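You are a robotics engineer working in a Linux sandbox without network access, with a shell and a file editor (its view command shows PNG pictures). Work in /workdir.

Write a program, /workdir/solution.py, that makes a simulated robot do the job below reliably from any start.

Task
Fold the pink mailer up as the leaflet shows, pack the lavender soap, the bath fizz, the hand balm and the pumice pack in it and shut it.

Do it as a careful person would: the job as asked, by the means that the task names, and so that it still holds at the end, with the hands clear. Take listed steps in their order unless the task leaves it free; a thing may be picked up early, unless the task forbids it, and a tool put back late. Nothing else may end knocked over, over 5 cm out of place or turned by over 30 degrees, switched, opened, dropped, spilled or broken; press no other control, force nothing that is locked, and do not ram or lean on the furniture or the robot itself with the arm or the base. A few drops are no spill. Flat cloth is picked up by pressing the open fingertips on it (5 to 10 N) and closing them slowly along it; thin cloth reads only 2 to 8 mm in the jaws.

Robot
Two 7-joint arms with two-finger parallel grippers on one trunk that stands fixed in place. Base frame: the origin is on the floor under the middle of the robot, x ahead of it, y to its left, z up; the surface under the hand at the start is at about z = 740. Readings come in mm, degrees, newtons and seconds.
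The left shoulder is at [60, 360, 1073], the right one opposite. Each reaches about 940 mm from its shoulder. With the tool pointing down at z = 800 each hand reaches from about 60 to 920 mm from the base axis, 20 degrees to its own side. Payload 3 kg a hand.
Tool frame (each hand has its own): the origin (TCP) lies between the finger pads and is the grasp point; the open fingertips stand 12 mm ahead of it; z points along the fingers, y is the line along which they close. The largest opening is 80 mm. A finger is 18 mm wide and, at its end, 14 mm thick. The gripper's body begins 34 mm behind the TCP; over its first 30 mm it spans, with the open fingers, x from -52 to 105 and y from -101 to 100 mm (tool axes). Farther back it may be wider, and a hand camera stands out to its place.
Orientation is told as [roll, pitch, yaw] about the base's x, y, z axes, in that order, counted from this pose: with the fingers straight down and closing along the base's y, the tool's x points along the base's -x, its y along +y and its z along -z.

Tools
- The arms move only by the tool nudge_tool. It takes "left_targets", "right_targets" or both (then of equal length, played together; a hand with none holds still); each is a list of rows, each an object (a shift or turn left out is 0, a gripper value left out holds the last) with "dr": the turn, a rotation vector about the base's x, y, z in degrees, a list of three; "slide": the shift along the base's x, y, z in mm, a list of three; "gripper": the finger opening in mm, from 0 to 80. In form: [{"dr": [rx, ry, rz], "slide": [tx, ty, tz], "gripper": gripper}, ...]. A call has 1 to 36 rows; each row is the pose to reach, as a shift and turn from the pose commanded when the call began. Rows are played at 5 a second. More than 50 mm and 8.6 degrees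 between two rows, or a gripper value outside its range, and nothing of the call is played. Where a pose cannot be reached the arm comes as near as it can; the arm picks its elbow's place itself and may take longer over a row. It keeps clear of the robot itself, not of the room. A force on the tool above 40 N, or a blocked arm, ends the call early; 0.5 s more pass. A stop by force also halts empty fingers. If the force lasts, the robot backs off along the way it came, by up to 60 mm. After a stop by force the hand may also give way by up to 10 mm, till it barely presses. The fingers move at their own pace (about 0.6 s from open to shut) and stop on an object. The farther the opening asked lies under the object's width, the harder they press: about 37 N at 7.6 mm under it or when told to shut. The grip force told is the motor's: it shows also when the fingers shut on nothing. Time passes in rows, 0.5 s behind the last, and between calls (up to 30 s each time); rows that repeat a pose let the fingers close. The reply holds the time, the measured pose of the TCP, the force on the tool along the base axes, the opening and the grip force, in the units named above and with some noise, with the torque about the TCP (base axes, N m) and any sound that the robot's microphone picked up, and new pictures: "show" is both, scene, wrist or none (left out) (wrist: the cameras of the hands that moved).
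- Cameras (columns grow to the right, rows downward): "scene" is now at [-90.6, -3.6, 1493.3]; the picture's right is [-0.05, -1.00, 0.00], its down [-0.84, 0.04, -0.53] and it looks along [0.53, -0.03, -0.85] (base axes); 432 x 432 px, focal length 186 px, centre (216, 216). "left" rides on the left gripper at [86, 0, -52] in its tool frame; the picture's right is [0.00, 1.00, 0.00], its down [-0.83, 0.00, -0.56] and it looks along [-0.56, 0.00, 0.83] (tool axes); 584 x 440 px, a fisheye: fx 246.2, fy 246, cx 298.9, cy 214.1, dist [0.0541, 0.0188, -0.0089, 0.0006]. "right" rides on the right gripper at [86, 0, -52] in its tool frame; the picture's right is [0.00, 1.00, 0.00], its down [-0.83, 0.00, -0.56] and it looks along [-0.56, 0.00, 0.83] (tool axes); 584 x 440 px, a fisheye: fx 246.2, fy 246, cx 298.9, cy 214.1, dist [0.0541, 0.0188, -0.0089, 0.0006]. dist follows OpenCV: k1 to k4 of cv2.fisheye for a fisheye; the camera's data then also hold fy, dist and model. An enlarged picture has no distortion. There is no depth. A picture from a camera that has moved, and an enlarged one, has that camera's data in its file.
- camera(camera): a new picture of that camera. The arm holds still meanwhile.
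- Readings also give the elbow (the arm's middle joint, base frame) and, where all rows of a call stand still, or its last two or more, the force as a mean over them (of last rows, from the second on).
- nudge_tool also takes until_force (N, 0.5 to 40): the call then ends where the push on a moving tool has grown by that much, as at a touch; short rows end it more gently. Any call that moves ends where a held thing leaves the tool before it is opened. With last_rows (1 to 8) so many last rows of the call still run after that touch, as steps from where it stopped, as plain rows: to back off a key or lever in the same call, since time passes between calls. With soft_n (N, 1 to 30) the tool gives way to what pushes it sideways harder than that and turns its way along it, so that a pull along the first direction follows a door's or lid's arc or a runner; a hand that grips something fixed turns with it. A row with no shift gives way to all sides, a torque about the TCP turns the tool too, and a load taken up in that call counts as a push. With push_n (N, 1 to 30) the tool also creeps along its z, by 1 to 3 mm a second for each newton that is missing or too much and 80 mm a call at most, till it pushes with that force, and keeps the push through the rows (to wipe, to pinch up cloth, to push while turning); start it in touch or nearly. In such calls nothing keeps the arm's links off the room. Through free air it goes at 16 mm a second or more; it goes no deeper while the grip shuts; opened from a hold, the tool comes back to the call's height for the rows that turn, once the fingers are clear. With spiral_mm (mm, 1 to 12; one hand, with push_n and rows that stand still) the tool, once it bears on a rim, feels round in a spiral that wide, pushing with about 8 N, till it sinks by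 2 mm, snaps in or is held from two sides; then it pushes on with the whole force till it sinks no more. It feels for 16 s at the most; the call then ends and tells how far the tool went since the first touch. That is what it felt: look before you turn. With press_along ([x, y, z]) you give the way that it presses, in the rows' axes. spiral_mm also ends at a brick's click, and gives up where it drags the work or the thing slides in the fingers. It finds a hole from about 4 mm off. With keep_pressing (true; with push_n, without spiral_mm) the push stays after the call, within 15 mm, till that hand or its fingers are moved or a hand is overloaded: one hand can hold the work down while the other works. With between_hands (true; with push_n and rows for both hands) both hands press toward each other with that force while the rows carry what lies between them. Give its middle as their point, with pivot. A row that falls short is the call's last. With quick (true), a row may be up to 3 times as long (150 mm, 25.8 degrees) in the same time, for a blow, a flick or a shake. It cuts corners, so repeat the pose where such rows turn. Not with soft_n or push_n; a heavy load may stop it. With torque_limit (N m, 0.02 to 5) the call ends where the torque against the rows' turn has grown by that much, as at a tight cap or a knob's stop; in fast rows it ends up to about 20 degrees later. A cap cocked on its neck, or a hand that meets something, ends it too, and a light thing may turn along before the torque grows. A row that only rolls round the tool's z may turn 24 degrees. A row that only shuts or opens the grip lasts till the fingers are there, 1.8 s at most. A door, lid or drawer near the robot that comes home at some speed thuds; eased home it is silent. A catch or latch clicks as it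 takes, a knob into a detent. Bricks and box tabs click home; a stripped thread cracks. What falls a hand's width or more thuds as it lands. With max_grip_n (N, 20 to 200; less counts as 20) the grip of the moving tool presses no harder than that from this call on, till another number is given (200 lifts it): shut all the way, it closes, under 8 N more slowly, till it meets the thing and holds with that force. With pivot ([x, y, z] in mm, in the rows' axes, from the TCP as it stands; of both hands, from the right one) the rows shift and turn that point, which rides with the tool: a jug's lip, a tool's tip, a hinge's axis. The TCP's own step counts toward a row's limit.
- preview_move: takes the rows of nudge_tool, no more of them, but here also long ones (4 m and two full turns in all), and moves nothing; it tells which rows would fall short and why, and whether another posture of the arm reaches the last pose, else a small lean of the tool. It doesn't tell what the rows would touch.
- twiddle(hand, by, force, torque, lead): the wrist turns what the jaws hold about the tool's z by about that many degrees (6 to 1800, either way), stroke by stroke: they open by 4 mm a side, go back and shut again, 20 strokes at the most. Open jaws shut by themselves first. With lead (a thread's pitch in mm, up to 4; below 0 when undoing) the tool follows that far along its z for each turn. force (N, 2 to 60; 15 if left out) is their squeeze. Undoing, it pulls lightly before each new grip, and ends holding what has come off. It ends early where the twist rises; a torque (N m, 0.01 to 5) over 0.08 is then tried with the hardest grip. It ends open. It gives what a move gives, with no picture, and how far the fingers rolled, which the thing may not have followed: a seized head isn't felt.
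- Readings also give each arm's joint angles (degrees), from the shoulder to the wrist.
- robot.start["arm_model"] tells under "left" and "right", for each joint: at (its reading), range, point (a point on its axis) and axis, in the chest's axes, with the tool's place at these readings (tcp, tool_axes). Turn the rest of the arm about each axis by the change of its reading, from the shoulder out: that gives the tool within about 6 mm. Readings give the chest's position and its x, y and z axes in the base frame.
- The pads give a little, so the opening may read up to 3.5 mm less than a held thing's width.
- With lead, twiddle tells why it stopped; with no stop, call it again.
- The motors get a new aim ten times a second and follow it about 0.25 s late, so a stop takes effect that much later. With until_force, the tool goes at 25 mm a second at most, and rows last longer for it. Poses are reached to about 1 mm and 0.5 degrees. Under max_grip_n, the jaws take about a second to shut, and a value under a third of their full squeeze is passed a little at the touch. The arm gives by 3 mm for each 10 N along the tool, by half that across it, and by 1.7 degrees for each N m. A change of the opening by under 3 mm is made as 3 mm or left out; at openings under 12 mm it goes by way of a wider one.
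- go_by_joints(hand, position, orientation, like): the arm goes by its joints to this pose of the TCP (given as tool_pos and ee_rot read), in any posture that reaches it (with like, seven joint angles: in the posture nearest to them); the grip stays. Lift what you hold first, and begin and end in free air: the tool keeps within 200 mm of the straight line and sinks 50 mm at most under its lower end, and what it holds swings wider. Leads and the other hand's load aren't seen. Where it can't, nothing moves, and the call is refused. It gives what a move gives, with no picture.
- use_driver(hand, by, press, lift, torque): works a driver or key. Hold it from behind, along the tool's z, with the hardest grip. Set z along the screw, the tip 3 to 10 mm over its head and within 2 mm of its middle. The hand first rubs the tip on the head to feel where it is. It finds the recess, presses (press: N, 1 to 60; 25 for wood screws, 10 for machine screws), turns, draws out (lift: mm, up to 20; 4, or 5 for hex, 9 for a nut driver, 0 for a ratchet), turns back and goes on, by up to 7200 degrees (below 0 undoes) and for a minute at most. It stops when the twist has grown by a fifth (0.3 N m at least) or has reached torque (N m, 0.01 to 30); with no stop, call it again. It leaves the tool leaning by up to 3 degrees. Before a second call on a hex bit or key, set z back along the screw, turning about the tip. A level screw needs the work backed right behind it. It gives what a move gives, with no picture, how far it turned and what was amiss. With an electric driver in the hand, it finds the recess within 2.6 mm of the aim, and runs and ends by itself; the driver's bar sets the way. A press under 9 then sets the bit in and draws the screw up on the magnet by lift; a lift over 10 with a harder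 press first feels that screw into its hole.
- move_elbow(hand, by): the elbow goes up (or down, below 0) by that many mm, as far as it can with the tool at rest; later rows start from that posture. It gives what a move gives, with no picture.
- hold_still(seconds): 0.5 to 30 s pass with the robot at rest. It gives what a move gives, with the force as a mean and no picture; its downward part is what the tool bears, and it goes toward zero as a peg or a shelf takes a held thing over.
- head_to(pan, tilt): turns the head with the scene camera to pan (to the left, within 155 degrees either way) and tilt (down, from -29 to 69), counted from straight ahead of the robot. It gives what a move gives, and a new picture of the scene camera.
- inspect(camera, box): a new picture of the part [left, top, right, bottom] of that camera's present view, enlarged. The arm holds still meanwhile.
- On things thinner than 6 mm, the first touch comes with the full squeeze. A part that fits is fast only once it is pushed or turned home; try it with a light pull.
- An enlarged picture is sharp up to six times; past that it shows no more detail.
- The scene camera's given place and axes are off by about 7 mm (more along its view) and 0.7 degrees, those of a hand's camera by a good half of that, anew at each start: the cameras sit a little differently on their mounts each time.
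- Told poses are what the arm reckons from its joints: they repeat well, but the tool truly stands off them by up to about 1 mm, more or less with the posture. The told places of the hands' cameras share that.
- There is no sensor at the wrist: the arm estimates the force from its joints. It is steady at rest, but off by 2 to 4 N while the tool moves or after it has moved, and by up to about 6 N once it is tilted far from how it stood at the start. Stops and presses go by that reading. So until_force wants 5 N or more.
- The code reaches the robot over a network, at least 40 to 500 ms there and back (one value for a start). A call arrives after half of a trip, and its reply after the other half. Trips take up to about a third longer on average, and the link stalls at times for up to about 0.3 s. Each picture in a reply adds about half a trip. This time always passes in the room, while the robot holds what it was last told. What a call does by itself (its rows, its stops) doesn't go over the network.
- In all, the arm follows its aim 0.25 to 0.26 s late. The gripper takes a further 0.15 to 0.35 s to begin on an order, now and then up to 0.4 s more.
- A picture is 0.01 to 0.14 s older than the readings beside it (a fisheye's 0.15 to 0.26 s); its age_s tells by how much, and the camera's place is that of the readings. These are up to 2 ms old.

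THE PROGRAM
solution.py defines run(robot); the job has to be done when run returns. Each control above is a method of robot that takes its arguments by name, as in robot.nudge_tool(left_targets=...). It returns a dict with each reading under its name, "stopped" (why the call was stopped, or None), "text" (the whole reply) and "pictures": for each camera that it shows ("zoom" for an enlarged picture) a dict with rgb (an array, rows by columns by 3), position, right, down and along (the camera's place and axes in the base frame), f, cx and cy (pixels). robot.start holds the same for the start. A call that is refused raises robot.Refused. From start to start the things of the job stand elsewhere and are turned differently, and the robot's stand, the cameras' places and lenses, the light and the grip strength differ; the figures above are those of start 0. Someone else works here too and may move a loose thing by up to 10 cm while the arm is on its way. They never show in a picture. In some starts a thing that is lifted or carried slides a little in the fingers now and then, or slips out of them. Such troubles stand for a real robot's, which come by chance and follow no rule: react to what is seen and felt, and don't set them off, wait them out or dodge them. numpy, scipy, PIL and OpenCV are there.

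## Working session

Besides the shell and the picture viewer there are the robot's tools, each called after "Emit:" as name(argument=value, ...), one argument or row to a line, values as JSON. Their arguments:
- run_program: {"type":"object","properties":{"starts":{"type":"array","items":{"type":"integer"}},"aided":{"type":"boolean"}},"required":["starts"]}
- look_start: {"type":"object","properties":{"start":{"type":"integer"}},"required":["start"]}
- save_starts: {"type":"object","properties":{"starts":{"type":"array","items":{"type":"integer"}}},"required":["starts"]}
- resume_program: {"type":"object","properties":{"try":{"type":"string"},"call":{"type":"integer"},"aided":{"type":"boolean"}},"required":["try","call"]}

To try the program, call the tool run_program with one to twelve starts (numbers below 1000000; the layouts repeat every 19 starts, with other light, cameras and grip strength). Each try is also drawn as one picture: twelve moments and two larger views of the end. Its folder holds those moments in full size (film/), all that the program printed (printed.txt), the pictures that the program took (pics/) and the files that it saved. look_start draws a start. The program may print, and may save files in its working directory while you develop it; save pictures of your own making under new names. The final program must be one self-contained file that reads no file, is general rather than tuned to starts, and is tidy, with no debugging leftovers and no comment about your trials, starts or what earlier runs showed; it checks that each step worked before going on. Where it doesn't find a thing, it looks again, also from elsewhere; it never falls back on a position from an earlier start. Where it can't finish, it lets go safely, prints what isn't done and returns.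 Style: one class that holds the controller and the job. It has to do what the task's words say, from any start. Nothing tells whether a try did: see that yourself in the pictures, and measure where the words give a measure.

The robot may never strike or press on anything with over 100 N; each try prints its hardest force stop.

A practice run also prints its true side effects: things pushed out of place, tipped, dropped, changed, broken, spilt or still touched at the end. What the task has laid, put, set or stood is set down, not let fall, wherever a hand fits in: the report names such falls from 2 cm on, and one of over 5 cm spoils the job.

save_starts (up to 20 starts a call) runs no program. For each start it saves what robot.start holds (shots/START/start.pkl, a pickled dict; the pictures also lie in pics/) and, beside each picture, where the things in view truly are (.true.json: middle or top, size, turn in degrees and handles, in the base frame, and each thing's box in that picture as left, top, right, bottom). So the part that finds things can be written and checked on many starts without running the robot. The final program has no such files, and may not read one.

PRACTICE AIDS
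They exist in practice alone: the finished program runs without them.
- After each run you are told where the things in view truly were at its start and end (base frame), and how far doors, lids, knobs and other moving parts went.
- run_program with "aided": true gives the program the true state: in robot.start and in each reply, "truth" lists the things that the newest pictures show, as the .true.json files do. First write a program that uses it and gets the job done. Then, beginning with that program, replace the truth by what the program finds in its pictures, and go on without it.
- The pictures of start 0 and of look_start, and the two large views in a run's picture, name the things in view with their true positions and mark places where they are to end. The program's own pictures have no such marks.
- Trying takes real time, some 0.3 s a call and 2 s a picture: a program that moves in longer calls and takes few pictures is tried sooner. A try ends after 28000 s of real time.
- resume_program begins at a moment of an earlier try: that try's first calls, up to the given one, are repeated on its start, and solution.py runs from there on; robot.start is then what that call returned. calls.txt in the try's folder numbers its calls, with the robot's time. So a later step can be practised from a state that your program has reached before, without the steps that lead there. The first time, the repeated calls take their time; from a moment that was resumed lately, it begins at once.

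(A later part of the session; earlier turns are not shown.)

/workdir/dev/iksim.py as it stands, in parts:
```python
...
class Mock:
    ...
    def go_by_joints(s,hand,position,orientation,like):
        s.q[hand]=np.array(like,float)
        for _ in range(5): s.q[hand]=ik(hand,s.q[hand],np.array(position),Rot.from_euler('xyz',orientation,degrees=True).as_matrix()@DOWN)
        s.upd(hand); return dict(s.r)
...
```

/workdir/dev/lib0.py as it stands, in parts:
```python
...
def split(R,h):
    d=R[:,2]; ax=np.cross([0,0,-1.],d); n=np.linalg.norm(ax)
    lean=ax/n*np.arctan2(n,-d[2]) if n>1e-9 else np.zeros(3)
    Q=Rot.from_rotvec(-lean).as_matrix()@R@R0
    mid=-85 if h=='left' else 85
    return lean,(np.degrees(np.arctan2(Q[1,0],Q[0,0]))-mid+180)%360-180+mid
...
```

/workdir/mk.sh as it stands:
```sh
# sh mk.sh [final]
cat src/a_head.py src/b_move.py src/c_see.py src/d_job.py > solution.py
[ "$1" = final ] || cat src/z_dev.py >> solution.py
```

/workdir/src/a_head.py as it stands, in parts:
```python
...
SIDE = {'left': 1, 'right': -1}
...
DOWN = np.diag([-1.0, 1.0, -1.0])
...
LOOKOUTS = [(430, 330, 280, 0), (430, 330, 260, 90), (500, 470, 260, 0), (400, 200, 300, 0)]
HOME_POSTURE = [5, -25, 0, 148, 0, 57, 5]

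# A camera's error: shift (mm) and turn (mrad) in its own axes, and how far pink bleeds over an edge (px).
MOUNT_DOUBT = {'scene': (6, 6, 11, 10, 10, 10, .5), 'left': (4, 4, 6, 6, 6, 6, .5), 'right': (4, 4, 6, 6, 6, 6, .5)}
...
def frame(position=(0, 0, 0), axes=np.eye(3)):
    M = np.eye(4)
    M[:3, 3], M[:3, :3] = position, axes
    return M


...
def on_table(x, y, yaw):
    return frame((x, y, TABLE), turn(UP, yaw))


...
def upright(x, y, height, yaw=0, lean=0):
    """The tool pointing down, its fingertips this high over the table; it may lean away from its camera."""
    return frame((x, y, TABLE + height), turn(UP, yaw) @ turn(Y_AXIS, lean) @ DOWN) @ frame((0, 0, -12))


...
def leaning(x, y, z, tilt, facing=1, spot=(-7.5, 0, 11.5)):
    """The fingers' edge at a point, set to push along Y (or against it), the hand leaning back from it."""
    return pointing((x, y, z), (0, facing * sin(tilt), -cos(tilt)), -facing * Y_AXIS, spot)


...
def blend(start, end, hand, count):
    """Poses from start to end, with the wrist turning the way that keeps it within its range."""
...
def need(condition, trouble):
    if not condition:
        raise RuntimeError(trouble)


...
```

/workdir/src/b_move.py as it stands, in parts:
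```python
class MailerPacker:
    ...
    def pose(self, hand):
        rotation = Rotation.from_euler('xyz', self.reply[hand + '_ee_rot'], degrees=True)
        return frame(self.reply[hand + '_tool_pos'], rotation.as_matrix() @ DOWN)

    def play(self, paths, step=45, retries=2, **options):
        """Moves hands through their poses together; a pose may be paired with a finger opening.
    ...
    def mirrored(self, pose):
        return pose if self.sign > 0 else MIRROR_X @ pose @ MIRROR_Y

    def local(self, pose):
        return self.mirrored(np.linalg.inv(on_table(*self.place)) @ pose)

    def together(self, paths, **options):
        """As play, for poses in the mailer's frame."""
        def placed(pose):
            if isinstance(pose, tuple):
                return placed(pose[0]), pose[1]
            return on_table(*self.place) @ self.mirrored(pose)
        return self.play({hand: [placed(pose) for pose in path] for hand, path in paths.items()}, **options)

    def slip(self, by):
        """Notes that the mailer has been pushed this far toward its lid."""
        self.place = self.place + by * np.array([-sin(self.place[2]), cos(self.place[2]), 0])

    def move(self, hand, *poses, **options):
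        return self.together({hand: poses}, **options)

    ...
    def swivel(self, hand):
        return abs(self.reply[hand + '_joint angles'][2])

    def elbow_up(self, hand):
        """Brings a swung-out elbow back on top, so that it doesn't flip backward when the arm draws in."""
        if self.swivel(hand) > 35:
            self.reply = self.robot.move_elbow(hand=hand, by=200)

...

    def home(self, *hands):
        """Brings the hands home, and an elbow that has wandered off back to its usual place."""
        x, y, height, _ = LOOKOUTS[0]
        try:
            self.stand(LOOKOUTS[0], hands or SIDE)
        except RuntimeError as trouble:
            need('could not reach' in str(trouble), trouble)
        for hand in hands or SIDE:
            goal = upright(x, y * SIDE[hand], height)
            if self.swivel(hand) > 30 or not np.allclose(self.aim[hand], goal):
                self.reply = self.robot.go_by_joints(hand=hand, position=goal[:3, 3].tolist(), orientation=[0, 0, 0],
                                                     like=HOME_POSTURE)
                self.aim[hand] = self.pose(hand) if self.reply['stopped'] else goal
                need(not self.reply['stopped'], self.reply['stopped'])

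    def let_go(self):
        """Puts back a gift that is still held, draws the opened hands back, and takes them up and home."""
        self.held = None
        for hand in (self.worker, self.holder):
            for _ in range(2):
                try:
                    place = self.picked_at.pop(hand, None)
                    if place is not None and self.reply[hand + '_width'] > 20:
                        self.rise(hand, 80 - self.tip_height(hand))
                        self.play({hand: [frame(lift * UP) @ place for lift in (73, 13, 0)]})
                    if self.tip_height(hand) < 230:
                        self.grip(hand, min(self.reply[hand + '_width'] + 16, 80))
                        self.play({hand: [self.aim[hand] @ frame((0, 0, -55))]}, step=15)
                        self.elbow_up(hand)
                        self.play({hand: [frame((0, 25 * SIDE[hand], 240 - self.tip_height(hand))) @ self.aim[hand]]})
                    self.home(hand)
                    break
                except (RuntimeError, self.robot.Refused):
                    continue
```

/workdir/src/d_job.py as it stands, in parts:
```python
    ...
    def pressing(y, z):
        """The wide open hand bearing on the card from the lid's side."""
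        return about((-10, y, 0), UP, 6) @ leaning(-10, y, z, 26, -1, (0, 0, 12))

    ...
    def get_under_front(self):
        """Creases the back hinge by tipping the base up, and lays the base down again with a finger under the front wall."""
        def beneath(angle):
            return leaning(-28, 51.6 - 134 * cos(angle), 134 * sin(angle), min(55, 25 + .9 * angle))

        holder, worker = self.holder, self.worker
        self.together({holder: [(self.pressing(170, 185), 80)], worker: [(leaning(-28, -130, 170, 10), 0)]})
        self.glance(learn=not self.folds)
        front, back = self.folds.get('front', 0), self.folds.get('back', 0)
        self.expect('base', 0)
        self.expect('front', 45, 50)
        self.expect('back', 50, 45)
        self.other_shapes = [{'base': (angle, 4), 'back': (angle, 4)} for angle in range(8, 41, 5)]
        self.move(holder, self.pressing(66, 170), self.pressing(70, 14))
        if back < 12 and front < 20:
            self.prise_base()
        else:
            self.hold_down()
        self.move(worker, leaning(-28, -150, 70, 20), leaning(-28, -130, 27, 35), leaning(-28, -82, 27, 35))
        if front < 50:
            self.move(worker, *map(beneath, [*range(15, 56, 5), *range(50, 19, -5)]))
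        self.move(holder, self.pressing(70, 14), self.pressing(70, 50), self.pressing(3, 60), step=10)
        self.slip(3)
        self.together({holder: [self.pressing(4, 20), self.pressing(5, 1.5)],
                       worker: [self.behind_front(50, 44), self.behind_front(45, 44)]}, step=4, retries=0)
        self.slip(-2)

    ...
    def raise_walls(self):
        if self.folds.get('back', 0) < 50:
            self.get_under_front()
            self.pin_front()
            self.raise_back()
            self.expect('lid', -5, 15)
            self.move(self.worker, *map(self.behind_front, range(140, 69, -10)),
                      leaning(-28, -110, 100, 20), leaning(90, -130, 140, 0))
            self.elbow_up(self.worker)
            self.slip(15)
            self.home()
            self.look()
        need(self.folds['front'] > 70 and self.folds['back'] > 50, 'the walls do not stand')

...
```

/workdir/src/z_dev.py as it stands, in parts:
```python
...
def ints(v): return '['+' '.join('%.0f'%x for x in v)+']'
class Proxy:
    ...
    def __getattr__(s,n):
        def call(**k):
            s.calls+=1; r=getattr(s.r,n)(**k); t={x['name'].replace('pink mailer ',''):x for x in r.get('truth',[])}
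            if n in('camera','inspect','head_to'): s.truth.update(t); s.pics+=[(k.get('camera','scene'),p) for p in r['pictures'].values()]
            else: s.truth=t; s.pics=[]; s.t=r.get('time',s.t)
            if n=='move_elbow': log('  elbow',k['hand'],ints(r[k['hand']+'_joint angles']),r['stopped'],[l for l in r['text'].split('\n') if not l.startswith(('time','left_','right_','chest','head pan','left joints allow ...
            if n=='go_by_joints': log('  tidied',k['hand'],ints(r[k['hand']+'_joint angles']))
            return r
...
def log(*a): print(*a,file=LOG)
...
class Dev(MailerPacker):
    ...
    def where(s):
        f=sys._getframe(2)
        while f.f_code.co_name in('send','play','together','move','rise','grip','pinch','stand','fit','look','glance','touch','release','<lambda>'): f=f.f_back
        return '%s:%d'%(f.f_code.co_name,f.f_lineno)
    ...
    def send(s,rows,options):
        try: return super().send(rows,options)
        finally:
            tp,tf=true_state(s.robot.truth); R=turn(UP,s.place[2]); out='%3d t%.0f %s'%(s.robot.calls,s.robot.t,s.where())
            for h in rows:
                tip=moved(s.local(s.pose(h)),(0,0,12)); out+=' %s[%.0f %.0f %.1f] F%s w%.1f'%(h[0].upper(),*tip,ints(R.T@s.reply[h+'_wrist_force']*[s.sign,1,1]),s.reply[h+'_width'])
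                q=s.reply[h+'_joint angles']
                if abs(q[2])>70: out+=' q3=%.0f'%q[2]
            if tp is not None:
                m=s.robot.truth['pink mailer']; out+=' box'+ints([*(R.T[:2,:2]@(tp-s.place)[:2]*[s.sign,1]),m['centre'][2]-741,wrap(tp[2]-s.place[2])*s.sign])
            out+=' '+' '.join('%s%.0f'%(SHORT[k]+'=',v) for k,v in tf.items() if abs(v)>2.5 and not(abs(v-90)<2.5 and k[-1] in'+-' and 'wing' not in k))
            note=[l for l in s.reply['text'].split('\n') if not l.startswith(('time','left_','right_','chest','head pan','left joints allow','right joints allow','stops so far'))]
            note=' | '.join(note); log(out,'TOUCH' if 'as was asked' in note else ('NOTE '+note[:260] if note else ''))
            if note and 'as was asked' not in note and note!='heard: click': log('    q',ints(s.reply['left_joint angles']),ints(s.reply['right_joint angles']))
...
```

```bash
cd /workdir; python3 - <<'E'
p='src/b_move.py'; s=open(p).read()
old=s[s.index("    def home(self, *hands):"):s.index("    def let_go(self):")]
new='''    def by_joints(self, hand, pose, posture):
        """Goes to a pose in a chosen posture, which rows alone would leave to chance."""
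        angles = Rotation.from_matrix(pose[:3, :3] @ DOWN).as_euler('xyz', degrees=True)
        self.reply = self.robot.go_by_joints(hand=hand, position=pose[:3, 3].tolist(), orientation=angles.tolist(),
                                             like=posture)
        self.aim[hand] = self.pose(hand) if self.reply['stopped'] else pose
        need(not self.reply['stopped'], self.reply['stopped'])

    def home(self, *hands):
        """Brings the hands home. An arm whose elbow has swung out goes by its joints, once it is clear."""
        x, y, height, _ = LOOKOUTS[0]
        goals = {hand: upright(x, y * SIDE[hand], height) for hand in hands or SIDE}
        try:
            self.play({hand: [blend(self.aim[hand], goal, hand, 3)[0] if self.swivel(hand) > 45 else goal]
                       for hand, goal in goals.items()})
        except RuntimeError as trouble:
            need('could not reach' in str(trouble), trouble)
        for hand, goal in goals.items():
            if self.swivel(hand) > 30 or not np.allclose(self.aim[hand], goal):
                self.by_joints(hand, goal, HOME_POSTURE)

'''
s=s.replace(old,new)
s=s.replace("                        self.elbow_up(hand)\n                        self.play({hand: [frame((0, 25","                        self.play({hand: [frame((0, 25")
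s=s.replace("if self.swivel(hand) > 35:\n            self.reply = self.robot.move_elbow","if self.swivel(hand) > 20:\n            self.reply = self.robot.move_elbow")
old=s[s.index("    def together(self"):s.index("    def slip(self")]
new='''    def placed(self, pose):
        if isinstance(pose, tuple):
            return self.placed(pose[0]), pose[1]
        return on_table(*self.place) @ self.mirrored(pose)

    def together(self, paths, **options):
        """As play, for poses in the mailer's frame."""
        return self.play({hand: [self.placed(pose) for pose in path] for hand, path in paths.items()}, **options)

'''
s=s.replace(old,new)
open(p,'w').write(s)
p='src/a_head.py'; s=open(p).read()
s=s.replace("HOME_POSTURE = [5, -25, 0, 148, 0, 57, 5]\n","HOME_POSTURE = [5, -25, 0, 148, 0, 57, 5]\nELBOW_OUT = [0, 20, 40, 138, 45, 18, -95]  # keeps the holding wrist clear of the working one\n")
open(p,'w').write(s)
p='src/d_job.py'; s=open(p).read()
s=s.replace("""        self.together({holder: [(self.pressing(170, 185), 80)], worker: [(leaning(-28, -130, 170, 10), 0)]})
""","""        self.together({holder: [(self.local(self.aim[holder]), 80)], worker: [(leaning(-28, -130, 170, 10), 0)]})
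        self.by_joints(holder, self.placed(self.pressing(100, 185)), ELBOW_OUT)
""")
s=s.replace("""                      leaning(-28, -110, 100, 20), leaning(90, -130, 140, 0))
            self.elbow_up(self.worker)
""","""                      leaning(-28, -110, 100, 20))
""")
s=s.replace("self.move(holder, self.pressing(66, 170), self.pressing(70, 14))","self.move(holder, self.pressing(66, 160), self.pressing(70, 14))")
open(p,'w').write(s)
p='src/z_dev.py'; s=open(p).read()
s=s.replace("if abs(q[2])>70: out+=' q3=%.0f'%q[2]","if abs(q[2])>70 or s.where().startswith('pin_front'): out+=' q'+ints(q[:3])")
s=s.replace("""if n=='go_by_joints': log('  tidied',k['hand'],ints(r[k['hand']+'_joint angles']))""","""if n=='go_by_joints': log('  tidied',k['hand'],ints(r[k['hand']+'_joint angles']),r['stopped'] or '',*[l for l in r['text'].split('\\n') if not l.startswith(('time','left_','right_','chest','head pan','left joints allow','right joints allow','stops so far'))])""")
s=s.replace("'pinch','stand',","'pinch','stand','feel_table','hold_down',")
open(p,'w').write(s)
E
grep -n "local(" src/*.py | head; sh mk.sh; python3 dev/mock.py | tail -5
```

```text
src/b_move.py:78:    def local(self, pose):
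src/d_job.py:204:        self.together({holder: [(self.local(self.aim[holder]), 80)], worker: [(leaning(-28, -130, 170, 10), 0)]})
src/d_job.py:365:        holder, worker, held = self.holder, self.worker, self.local(self.aim[self.holder])
src/z_dev.py:49:                tip=moved(s.local(s.pose(h)),(0,0,12)); out+=' %s[%.0f %.0f %.1f] F%s w%.1f'%(h[0].upper(),*tip,ints(R.T@s.reply[h+'_wrist_force']*[s.sign,1,1]),s.reply[h+'_width'])
Could not shut the lid: the lid is not down
Could not shut the lid: the lid is not down
Not done: shut the lid
t=694
mock: 388 calls, 694 s
```

```bash
cd /workdir; python3 - <<'E'
p='src/d_job.py'; s=open(p).read()
s=s.replace("""        self.together({holder: [(self.local(self.aim[holder]), 80)], worker: [(leaning(-28, -130, 170, 10), 0)]})
""","""        self.move(worker, (leaning(-28, -130, 170, 10), 0))
""")
s=s.replace("self.move(holder, self.pressing(66, 160), self.pressing(70, 14))","self.move(holder, (self.pressing(66, 160), 80), self.pressing(70, 14))")
open(p,'w').write(s)
E
sh mk.sh; python3 dev/mock.py | tail -2; sed -n '/def prise_base/,/def pin_front/p' src/d_job.py
```

```text
t=693
mock: 388 calls, 693 s
    def prise_base(self):
        """Tips the base up by the card's front edge, with a fingertip that starts on the table."""
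        def flank(y, z, tilt):
            return pointing((-28, y, z), (0, sin(tilt), -cos(tilt)), -X_AXIS, (0, 14, 12))

        def edge(angle, out=0):
            radius = np.interp(angle, (0, 25, 58), (156, 153, 143)) + out
            height = radius * sin(angle)
            return flank(51.6 - radius * cos(angle), floor + height, min(1.8 * height, 20 + .45 * height, 52))

        hand = self.worker
        self.move(hand, flank(-140, 90, 3), flank(-118, 8, 0))
        floor = self.feel_table(hand) - .1
        self.hold_down()
        self.move(hand, flank(-114, floor + 1, 0), flank(-113, floor, 0), edge(0), edge(0), step=4)
        self.move(hand, *map(edge, np.r_[0:5.1:.5, 6:28.1:1.5, 31:59:3]), step=8)
        self.move(hand, *(edge(angle, .4 * (58 - angle)) for angle in range(53, 22, -5)), flank(-150, 70, 30))
        self.slip(5)

    def get_under_front(self):
        """Creases the back hinge by tipping the base up, and lays the base down again with a finger under the front wall."""
        def beneath(angle):
            return leaning(-28, 51.6 - 134 * cos(angle), 134 * sin(angle), min(55, 25 + .9 * angle))

        holder, worker = self.holder, self.worker
        self.move(worker, (leaning(-28, -130, 170, 10), 0))
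        self.by_joints(holder, self.placed(self.pressing(100, 185)), ELBOW_OUT)
        self.glance(learn=not self.folds)
        front, back = self.folds.get('front', 0), self.folds.get('back', 0)
        self.expect('base', 0)
        self.expect('front', 45, 50)
        self.expect('back', 50, 45)
        self.other_shapes = [{'base': (angle, 4), 'back': (angle, 4)} for angle in range(8, 41, 5)]
        self.move(holder, (self.pressing(66, 160), 80), self.pressing(70, 14))
        if back < 12 and front < 20:
            self.prise_base()
        else:
            self.hold_down()
        self.move(worker, leaning(-28, -150, 70, 20), leaning(-28, -130, 27, 35), leaning(-28, -82, 27, 35))
        if front < 50:
            self.move(worker, *map(beneath, [*range(15, 56, 5), *range(50, 19, -5)]))
        self.move(holder, self.pressing(70, 14), self.pressing(70, 50), self.pressing(3, 60), step=10)
        self.slip(3)
        self.together({holder: [self.pressing(4, 20), self.pressing(5, 1.5)],
                       worker: [self.behind_front(50, 44), self.behind_front(45, 44)]}, step=4, retries=0)
        self.slip(-2)

    def pin_front(self):
```

Emit:
run_program(
  starts=[3,4,7,8,10,11,12,13,15,16,17,18],
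  aided=true,
)

```text
start 3: the program ran to its end; ended at 661 s after 360 calls; force stops 0; side effects: none; picture: runs/076_start3/film.png
truly, at the start (base frame, mm): pink mailer middle [475.0, -19.0, 741.0], turned -60.0 degrees; lavender soap middle [646.0, 329.0, 749.0], turned 72.0 degrees; pink mailer inside top [479.0, -17.0, 743.0], turned -60.0 degrees; bath fizz middle [508.0, 276.0, 749.0], turned 3.0 degrees; hand balm middle [452.0, -504.0, 749.0], turned 120.0 degrees; pumice pack middle [798.0, -175.0, 749.0], turned -60.0 degrees; pink mailer right wall top middle [555.0, -157.0, 741.0], turned to -0.0 degrees (shut 90.0, open 0.0); pink mailer right inner wall middle [570.0, -185.0, 741.0], turned to -0.0 degrees (shut 90.0, open 0.0); pink mailer right front ear middle [465.0, -160.0, 741.0], turned to -0.0 degrees (shut 90.0, open 0.0); pink mailer right outer wall middle [539.0, -129.0, 741.0], turned to -0.0 degrees (shut 90.0, open 0.0); pink mailer right back ear middle [602.0, -81.0, 741.0], turned to 0.0 degrees (shut 90.0, open 0.0); pink mailer front wall middle [406.0, -58.0, 741.0], turned to 0.0 degrees (shut 90.0, open 0.0); pink mailer back wall middle [546.0, 21.0, 741.0], turned to -0.0 degrees (shut 90.0, open 0.0); pink mailer right lid wing middle [668.0, -33.0, 741.0], turned to 0.0 degrees (shut 90.0, open 0.0); pink mailer left lid wing middle [561.0, 154.0, 741.0], turned to 0.0 degrees (shut 90.0, open 0.0); pink mailer left back ear middle [486.0, 123.0, 741.0], turned to 0.0 degrees (shut 90.0, open 0.0)
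truly, at the end (base frame, mm): pink mailer middle [465.0, 6.0, 741.0], turned -91.0 degrees; lavender soap middle [518.0, 470.0, 749.0], turned 179.0 degrees; pink mailer inside top [469.0, 5.0, 743.0], turned -91.0 degrees; bath fizz middle [612.0, 470.0, 749.0], turned 0.0 degrees; hand balm middle [452.0, -504.0, 749.0], turned 120.0 degrees; pumice pack middle [614.0, -472.0, 749.0], turned 0.0 degrees; pink mailer left lid wing middle [533.0, 112.0, 849.0], turned to -0.3 degrees (shut 90.0, open 0.0); pink mailer right inner wall middle [461.0, -178.0, 769.0], turned to 0.8 degrees (shut 90.0, open 0.0); pink mailer right lid wing middle [529.0, -104.0, 849.0], turned to -0.3 degrees (shut 90.0, open 0.0); pink mailer left inner wall middle [469.0, 197.0, 744.0], turned to 1.2 degrees (shut 90.0, open 0.0); pink mailer left front ear middle [412.0, 124.0, 769.0], turned to -0.9 degrees (shut 90.0, open 0.0); pink mailer right wall top middle [461.0, -153.0, 749.0], turned to 32.8 degrees (shut 90.0, open 0.0); pink mailer left wall top middle [468.0, 165.0, 742.0], turned to 1.2 degrees (shut 90.0, open 0.0); pink mailer left back ear middle [523.0, 122.0, 769.0], turned to -0.9 degrees (shut 90.0, open 0.0); pink mailer right back ear middle [500.0, -103.0, 771.0], turned to 54.2 degrees (shut 90.0, open 0.0); pink mailer left outer wall middle [467.0, 133.0, 742.0], turned to 0.5 degrees (shut 90.0, open 0.0)
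truly, parts that move: pink mailer right wall top turns from 90 (shut) to 0 (open) degrees: -0 at the start, -0 to 48.2 on the way, 32.8 at the end; pink mailer right inner wall turns from 90 (shut) to 0 (open) degrees: -0 at the start, -0 to 13.2 on the way, 0.8 at the end; pink mailer right front ear turns from 90 (shut) to 0 (open) degrees: -0 at the start, -12.7 to 163 on the way, 87.4 at the end; pink mailer right outer wall turns from 90 (shut) to 0 (open) degrees: -0 at the start, -0 to 19.4 on the way, 5.5 at the end; pink mailer right back ear turns from 90 (shut) to 0 (open) degrees: 0 at the start, -9.5 to 95.6 on the way, 54.2 at the end; pink mailer front wall turns from 90 (shut) to 0 (open) degrees: 0 at the start, 0 to 142.2 on the way, 84 at the end; pink mailer back wall turns from 90 (shut) to 0 (open) degrees: -0 at the start, -0 to 140.7 on the way, 81.5 at the end; pink mailer right lid wing turns from 90 (shut) to 0 (open) degrees: 0 at the start, -0.3 to 0.1 on the way, -0.3 at the end
Could not fold up the first side: the side has sprung open
Could not fold up the first side: the side has sprung open
Could not fold up the first side: the side has sprung open
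Could not fold up the first side: the side has sprung open
Not done: fold up the first side; fold in the second front ear; fold in the second back ear; fold up the second side; pack the lavender soap; pack the bath fizz; pack the hand balm; pack the pumice pack; crease the wings and the tuck; shut the lid
t=660

start 4: the program ran to its end; ended at 663 s after 371 calls; force stops 0; side effects: none; picture: runs/076_start4/film.png
truly, at the start (base frame, mm): pink mailer middle [485.0, 14.0, 741.0], turned -156.0 degrees; lavender soap middle [299.0, 138.0, 749.0], turned -132.0 degrees; pink mailer inside top [487.0, 11.0, 743.0], turned -156.0 degrees; bath fizz middle [472.0, 236.0, 749.0], turned 18.0 degrees; hand balm middle [330.0, -294.0, 749.0], turned 99.0 degrees; pumice pack middle [457.0, -311.0, 749.0], turned -98.0 degrees; pink mailer left front ear middle [561.0, 134.0, 741.0], turned to -0.0 degrees (shut 90.0, open 0.0); pink mailer front wall middle [453.0, 88.0, 741.0], turned to 0.0 degrees (shut 90.0, open 0.0); pink mailer tuck flap middle [579.0, -201.0, 741.0], turned to -0.0 degrees (shut 90.0, open 0.0); pink mailer left outer wall middle [602.0, 65.0, 741.0], turned to -0.0 degrees (shut 90.0, open 0.0); pink mailer lid middle [549.0, -132.0, 741.0], turned to -0.0 degrees (shut 90.0, open 0.0); pink mailer left wall top middle [631.0, 78.0, 741.0], turned to -0.0 degrees (shut 90.0, open 0.0); pink mailer right lid wing middle [450.0, -176.0, 741.0], turned to 0.0 degrees (shut 90.0, open 0.0); pink mailer left inner wall middle [660.0, 91.0, 741.0], turned to -0.0 degrees (shut 90.0, open 0.0); pink mailer back wall middle [517.0, -60.0, 741.0], turned to -0.0 degrees (shut 90.0, open 0.0); pink mailer right front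 ear middle [346.0, 40.0, 741.0], turned to -0.0 degrees (shut 90.0, open 0.0)
truly, at the end (base frame, mm): pink mailer middle [474.0, -3.0, 741.0], turned -92.0 degrees; lavender soap middle [612.0, 470.0, 749.0], turned -180.0 degrees; pink mailer inside top [478.0, -3.0, 743.0], turned -92.0 degrees; bath fizz middle [516.0, 469.0, 749.0], turned 0.0 degrees; hand balm middle [613.0, -470.0, 749.0], turned 0.0 degrees; pumice pack middle [519.0, -470.0, 749.0], turned 180.0 degrees; pink mailer right lid wing middle [535.0, -113.0, 849.0], turned to 0.2 degrees (shut 90.0, open 0.0); pink mailer left inner wall middle [480.0, 180.0, 771.0], turned to 1.0 degrees (shut 90.0, open 0.0); pink mailer left lid wing middle [541.0, 103.0, 849.0], turned to 0.0 degrees (shut 90.0, open 0.0); pink mailer right inner wall middle [469.0, -194.0, 744.0], turned to 1.2 degrees (shut 90.0, open 0.0); pink mailer left wall top middle [479.0, 156.0, 751.0], turned to 31.8 degrees (shut 90.0, open 0.0); pink mailer right wall top middle [470.0, -163.0, 742.0], turned to 1.2 degrees (shut 90.0, open 0.0); pink mailer right front ear middle [416.0, -118.0, 769.0], turned to -0.8 degrees (shut 90.0, open 0.0); pink mailer right back ear middle [526.0, -122.0, 769.0], turned to -0.9 degrees (shut 90.0, open 0.0); pink mailer left front ear middle [445.0, 95.0, 771.0], turned to 84.7 degrees (shut 90.0, open 0.0); pink mailer right outer wall middle [471.0, -130.0, 742.0], turned to 0.5 degrees (shut 90.0, open 0.0)
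truly, parts that move: pink mailer left front ear turns from 90 (shut) to 0 (open) degrees: -0 at the start, -11.7 to 164.7 on the way, 84.7 at the end; pink mailer front wall turns from 90 (shut) to 0 (open) degrees: 0 at the start, 0 to 141.8 on the way, 83.7 at the end; pink mailer tuck flap turns from 90 (shut) to 0 (open) degrees: -0 at the start, -0 to 1.7 on the way, 0.4 at the end; pink mailer left outer wall turns from 90 (shut) to 0 (open) degrees: -0 at the start, -0 to 19.3 on the way, 7.4 at the end; pink mailer lid turns from 90 (shut) to 0 (open) degrees: -0 at the start, -26.3 to 9.4 on the way, 1.8 at the end; pink mailer left wall top turns from 90 (shut) to 0 (open) degrees: -0 at the start, -0 to 47.6 on the way, 31.8 at the end; pink mailer right lid wing turns from 90 (shut) to 0 (open) degrees: 0 at the start, 0 to 2.8 on the way, 0.2 at the end; pink mailer left inner wall turns from 90 (shut) to 0 (open) degrees: -0 at the start, -0 to 13.7 on the way, 1 at the end
Could not fold up the first side: the side has sprung open
Could not fold up the first side: the side has sprung open
Could not fold up the first side: the side has sprung open
Could not fold up the first side: the side has sprung open
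Not done: fold up the first side; fold in the second front ear; fold in the second back ear; fold up the second side; pack the lavender soap; pack the bath fizz; pack the hand balm; pack the pumice pack; crease the wings and the tuck; shut the lid
t=663

start 7: the program ran to its end; ended at 653 s after 339 calls; force stops 0; side effects: none; picture: runs/076_start7/film.png
truly, at the start (base frame, mm): pink mailer middle [641.0, 56.0, 741.0], turned 116.0 degrees; lavender soap middle [417.0, 389.0, 749.0], turned 127.0 degrees; pink mailer inside top [637.0, 54.0, 743.0], turned 116.0 degrees; bath fizz middle [515.0, 353.0, 749.0], turned -28.0 degrees; hand balm middle [515.0, -260.0, 749.0], turned 18.0 degrees; pumice pack middle [787.0, -199.0, 749.0], turned -26.0 degrees; pink mailer left lid wing middle [544.0, -111.0, 741.0], turned to 0.0 degrees (shut 90.0, open 0.0); pink mailer left back ear middle [621.0, -84.0, 741.0], turned to 0.0 degrees (shut 90.0, open 0.0); pink mailer tuck flap middle [430.0, -47.0, 741.0], turned to -0.0 degrees (shut 90.0, open 0.0); pink mailer lid middle [497.0, -14.0, 741.0], turned to -0.0 degrees (shut 90.0, open 0.0); pink mailer back wall middle [568.0, 21.0, 741.0], turned to -0.0 degrees (shut 90.0, open 0.0); pink mailer left wall top middle [710.0, -88.0, 741.0], turned to -0.0 degrees (shut 90.0, open 0.0); pink mailer left outer wall middle [696.0, -59.0, 741.0], turned to -0.0 degrees (shut 90.0, open 0.0); pink mailer left inner wall middle [724.0, -116.0, 741.0], turned to -0.0 degrees (shut 90.0, open 0.0); pink mailer right lid wing middle [450.0, 83.0, 741.0], turned to 0.0 degrees (shut 90.0, open 0.0); pink mailer right inner wall middle [557.0, 228.0, 741.0], turned to -0.0 degrees (shut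 90.0, open 0.0)
truly, at the end (base frame, mm): pink mailer middle [480.0, 2.0, 741.0], turned -91.0 degrees; pink mailer left wall top middle [481.0, 97.0, 800.0], turned to 89.6 degrees (shut 90.0, open 0.0); pink mailer right wall top middle [479.0, -93.0, 800.0], turned to 90.4 degrees (shut 90.0, open 0.0); pink mailer left outer wall middle [481.0, 101.0, 771.0], turned to 89.5 degrees (shut 90.0, open 0.0); pink mailer right outer wall middle [479.0, -96.0, 771.0], turned to 89.5 degrees (shut 90.0, open 0.0); pink mailer right front ear middle [450.0, -93.0, 769.0], turned to 89.4 degrees (shut 90.0, open 0.0); pink mailer left inner wall middle [481.0, 93.0, 771.0], turned to 89.7 degrees (shut 90.0, open 0.0); pink mailer left lid wing middle [482.0, 86.0, 776.0], turned to 97.9 degrees (shut 90.0, open 0.0); pink mailer right inner wall middle [479.0, -89.0, 771.0], turned to 88.9 degrees (shut 90.0, open 0.0); pink mailer right lid wing middle [480.0, -80.0, 777.0], turned to 103.3 degrees (shut 90.0, open 0.0); pink mailer lid middle [481.0, 2.0, 797.0], turned to 91.5 degrees (shut 90.0, open 0.0); pink mailer front wall middle [428.0, 3.0, 770.0], turned to 89.2 degrees (shut 90.0, open 0.0); pink mailer tuck flap middle [431.0, 2.0, 769.0], turned to 88.1 degrees (shut 90.0, open 0.0); pink mailer back wall middle [531.0, 2.0, 771.0], turned to 91.2 degrees (shut 90.0, open 0.0)
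truly, parts that move: pink mailer left lid wing turns from 90 (shut) to 0 (open) degrees: 0 at the start, -2.1 to 170.1 on the way, 97.9 at the end; pink mailer left back ear turns from 90 (shut) to 0 (open) degrees: 0 at the start, -12 to 148.9 on the way, 89.5 at the end; pink mailer tuck flap turns from 90 (shut) to 0 (open) degrees: -0 at the start, -0 to 110.9 on the way, 88.1 at the end; pink mailer lid turns from 90 (shut) to 0 (open) degrees: -0 at the start, -24.7 to 91.5 on the way, 91.5 at the end; pink mailer back wall turns from 90 (shut) to 0 (open) degrees: -0 at the start, -0 to 141.9 on the way, 91.2 at the end; pink mailer left wall top turns from 90 (shut) to 0 (open) degrees: -0 at the start, -0 to 92.9 on the way, 89.6 at the end; pink mailer left outer wall turns from 90 (shut) to 0 (open) degrees: -0 at the start, -0 to 90.5 on the way, 89.5 at the end; pink mailer left inner wall turns from 90 (shut) to 0 (open) degrees: -0 at the start, -0 to 110.2 on the way, 89.7 at the end
Could not fold in the first back ear: the back ear has sprung back
The mailer is folded, packed and shut.
t=651

start 8: the program ran to its end; ended at 628 s after 369 calls; force stops 0; side effects: none; picture: runs/076_start8/film.png
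truly, at the start (base frame, mm): pink mailer middle [509.0, 28.0, 741.0], turned -34.0 degrees; lavender soap middle [390.0, 298.0, 749.0], turned -178.0 degrees; pink mailer inside top [512.0, 32.0, 743.0], turned -34.0 degrees; bath fizz middle [521.0, 315.0, 749.0], turned -41.0 degrees; hand balm middle [631.0, -325.0, 749.0], turned 176.0 degrees; pumice pack middle [399.0, -323.0, 749.0], turned 9.0 degrees; pink mailer tuck flap middle [640.0, 223.0, 741.0], turned to -0.0 degrees (shut 90.0, open 0.0); pink mailer lid middle [598.0, 161.0, 741.0], turned to -0.0 degrees (shut 90.0, open 0.0); pink mailer left lid wing middle [508.0, 221.0, 741.0], turned to 0.0 degrees (shut 90.0, open 0.0); pink mailer right front ear middle [563.0, -103.0, 741.0], turned to -0.0 degrees (shut 90.0, open 0.0); pink mailer right lid wing middle [688.0, 101.0, 741.0], turned to 0.0 degrees (shut 90.0, open 0.0); pink mailer back wall middle [554.0, 95.0, 741.0], turned to -0.0 degrees (shut 90.0, open 0.0); pink mailer right inner wall middle [668.0, -78.0, 741.0], turned to -0.0 degrees (shut 90.0, open 0.0); pink mailer left back ear middle [456.0, 159.0, 741.0], turned to 0.0 degrees (shut 90.0, open 0.0); pink mailer right wall top middle [642.0, -61.0, 741.0], turned to -0.0 degrees (shut 90.0, open 0.0); pink mailer right outer wall middle [615.0, -43.0, 741.0], turned to -0.0 degrees (shut 90.0, open 0.0)
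truly, at the end (base frame, mm): pink mailer middle [458.0, 3.0, 741.0], turned -91.0 degrees; lavender soap middle [612.0, 470.0, 749.0], turned -180.0 degrees; pink mailer inside top [462.0, 3.0, 743.0], turned -91.0 degrees; bath fizz middle [517.0, 470.0, 749.0], turned 0.0 degrees; hand balm middle [517.0, -471.0, 749.0], turned 180.0 degrees; pumice pack middle [612.0, -471.0, 749.0], turned 0.0 degrees; pink mailer left lid wing middle [524.0, 110.0, 849.0], turned to -0.6 degrees (shut 90.0, open 0.0); pink mailer right lid wing middle [521.0, -106.0, 849.0], turned to -1.3 degrees (shut 90.0, open 0.0); pink mailer right inner wall middle [455.0, -181.0, 765.0], turned to 0.1 degrees (shut 90.0, open 0.0); pink mailer left inner wall middle [461.0, 194.0, 744.0], turned to 1.3 degrees (shut 90.0, open 0.0); pink mailer right wall top middle [455.0, -156.0, 747.0], turned to 32.9 degrees (shut 90.0, open 0.0); pink mailer left wall top middle [460.0, 163.0, 742.0], turned to 1.2 degrees (shut 90.0, open 0.0); pink mailer left front ear middle [405.0, 121.0, 769.0], turned to -0.9 degrees (shut 90.0, open 0.0); pink mailer left back ear middle [515.0, 120.0, 769.0], turned to -1.0 degrees (shut 90.0, open 0.0); pink mailer right back ear middle [493.0, -106.0, 771.0], turned to 54.1 degrees (shut 90.0, open 0.0); pink mailer right front ear middle [423.0, -96.0, 772.0], turned to 79.1 degrees (shut 90.0, open 0.0)
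truly, parts that move: pink mailer tuck flap turns from 90 (shut) to 0 (open) degrees: -0 at the start, -0 to 1.4 on the way, 0.8 at the end; pink mailer lid turns from 90 (shut) to 0 (open) degrees: -0 at the start, -24.1 to 11 on the way, 1.4 at the end; pink mailer left lid wing turns from 90 (shut) to 0 (open) degrees: 0 at the start, -1.2 to 0.5 on the way, -0.6 at the end; pink mailer right front ear turns from 90 (shut) to 0 (open) degrees: -0 at the start, -8.1 to 161.9 on the way, 79.1 at the end; pink mailer right lid wing turns from 90 (shut) to 0 (open) degrees: 0 at the start, -1.3 to 0.1 on the way, -1.3 at the end; pink mailer back wall turns from 90 (shut) to 0 (open) degrees: -0 at the start, -0 to 142.6 on the way, 82.7 at the end; pink mailer right inner wall turns from 90 (shut) to 0 (open) degrees: -0 at the start, -0 to 13.1 on the way, 0.1 at the end; pink mailer left back ear turns from 90 (shut) to 0 (open) degrees: 0 at the start, -13.5 to 0.5 on the way, -1 at the end
Could not fold up the first side: the side has sprung open
Could not fold up the first side: the side has sprung open
Could not fold up the first side: the side has sprung open
Could not fold up the first side: the side has sprung open
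Not done: fold up the first side; fold in the second front ear; fold in the second back ear; fold up the second side; pack the lavender soap; pack the bath fizz; pack the hand balm; pack the pumice pack; crease the wings and the tuck; shut the lid
t=628

start 10: the program ran to its end; ended at 551 s after 330 calls; force stops 0; side effects: none; picture: runs/076_start10/film.png
truly, at the start (base frame, mm): pink mailer middle [343.0, -81.0, 741.0], turned -103.0 degrees; lavender soap middle [294.0, 126.0, 749.0], turned 62.0 degrees; pink mailer inside top [347.0, -82.0, 743.0], turned -103.0 degrees; bath fizz middle [459.0, 368.0, 749.0], turned 99.0 degrees; hand balm middle [460.0, -460.0, 749.0], turned -175.0 degrees; pumice pack middle [515.0, -324.0, 749.0], turned 74.0 degrees; mailer leaflet middle [768.0, -75.0, 873.0], turned -103.0 degrees; pink mailer right lid wing middle [473.0, -224.0, 741.0], turned to 0.0 degrees (shut 90.0, open 0.0); pink mailer left lid wing middle [523.0, -13.0, 741.0], turned to 0.0 degrees (shut 90.0, open 0.0); pink mailer right back ear middle [393.0, -214.0, 741.0], turned to 0.0 degrees (shut 90.0, open 0.0); pink mailer left back ear middle [447.0, 15.0, 741.0], turned to 0.0 degrees (shut 90.0, open 0.0); pink mailer right inner wall middle [299.0, -268.0, 741.0], turned to -0.0 degrees (shut 90.0, open 0.0); pink mailer right wall top middle [306.0, -237.0, 741.0], turned to -0.0 degrees (shut 90.0, open 0.0); pink mailer left inner wall middle [387.0, 105.0, 741.0], turned to -0.0 degrees (shut 90.0, open 0.0); pink mailer right outer wall middle [313.0, -206.0, 741.0], turned to -0.0 degrees (shut 90.0, open 0.0); pink mailer left wall top middle [380.0, 74.0, 741.0], turned to -0.0 degrees (shut 90.0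, open 0.0)
truly, at the end (base frame, mm): pink mailer middle [450.0, 6.0, 741.0], turned -89.0 degrees; pink mailer left wall top middle [448.0, 101.0, 800.0], turned to 90.3 degrees (shut 90.0, open 0.0); pink mailer right wall top middle [452.0, -89.0, 799.0], turned to 90.5 degrees (shut 90.0, open 0.0); pink mailer left outer wall middle [448.0, 105.0, 771.0], turned to 89.5 degrees (shut 90.0, open 0.0); pink mailer left inner wall middle [448.0, 98.0, 771.0], turned to 89.0 degrees (shut 90.0, open 0.0); pink mailer left lid wing middle [450.0, 90.0, 776.0], turned to 97.5 degrees (shut 90.0, open 0.0); pink mailer right outer wall middle [452.0, -92.0, 771.0], turned to 89.5 degrees (shut 90.0, open 0.0); pink mailer right front ear middle [423.0, -89.0, 769.0], turned to 89.4 degrees (shut 90.0, open 0.0); pink mailer right inner wall middle [452.0, -85.0, 771.0], turned to 88.8 degrees (shut 90.0, open 0.0); pink mailer right lid wing middle [453.0, -76.0, 777.0], turned to 103.3 degrees (shut 90.0, open 0.0); pink mailer lid middle [451.0, 6.0, 797.0], turned to 91.5 degrees (shut 90.0, open 0.0); pink mailer front wall middle [398.0, 5.0, 770.0], turned to 89.3 degrees (shut 90.0, open 0.0); pink mailer tuck flap middle [401.0, 5.0, 769.0], turned to 88.1 degrees (shut 90.0, open 0.0); pink mailer back wall middle [501.0, 7.0, 771.0], turned to 91.2 degrees (shut 90.0, open 0.0)
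truly, parts that move: pink mailer right lid wing turns from 90 (shut) to 0 (open) degrees: 0 at the start, -0.7 to 172 on the way, 103.3 at the end; pink mailer left lid wing turns from 90 (shut) to 0 (open) degrees: 0 at the start, 0 to 170.9 on the way, 97.5 at the end; pink mailer right back ear turns from 90 (shut) to 0 (open) degrees: 0 at the start, -15.1 to 143.4 on the way, 89.5 at the end; pink mailer left back ear turns from 90 (shut) to 0 (open) degrees: 0 at the start, -15.1 to 114.6 on the way, 89.4 at the end; pink mailer right inner wall turns from 90 (shut) to 0 (open) degrees: -0 at the start, -0 to 111.1 on the way, 88.8 at the end; pink mailer right wall top turns from 90 (shut) to 0 (open) degrees: -0 at the start, -0 to 99.2 on the way, 90.5 at the end; pink mailer left inner wall turns from 90 (shut) to 0 (open) degrees: -0 at the start, -0 to 111.2 on the way, 89 at the end; pink mailer right outer wall turns from 90 (shut) to 0 (open) degrees: -0 at the start, -0 to 90.4 on the way, 89.5 at the end
Could not put the gifts aside: the lavender soap is not between the fingers
The mailer is folded, packed and shut.
t=550

start 11: the program ran to its end; ended at 729 s after 383 calls; force stops 0; side effects: none; picture: runs/076_start11/film.png
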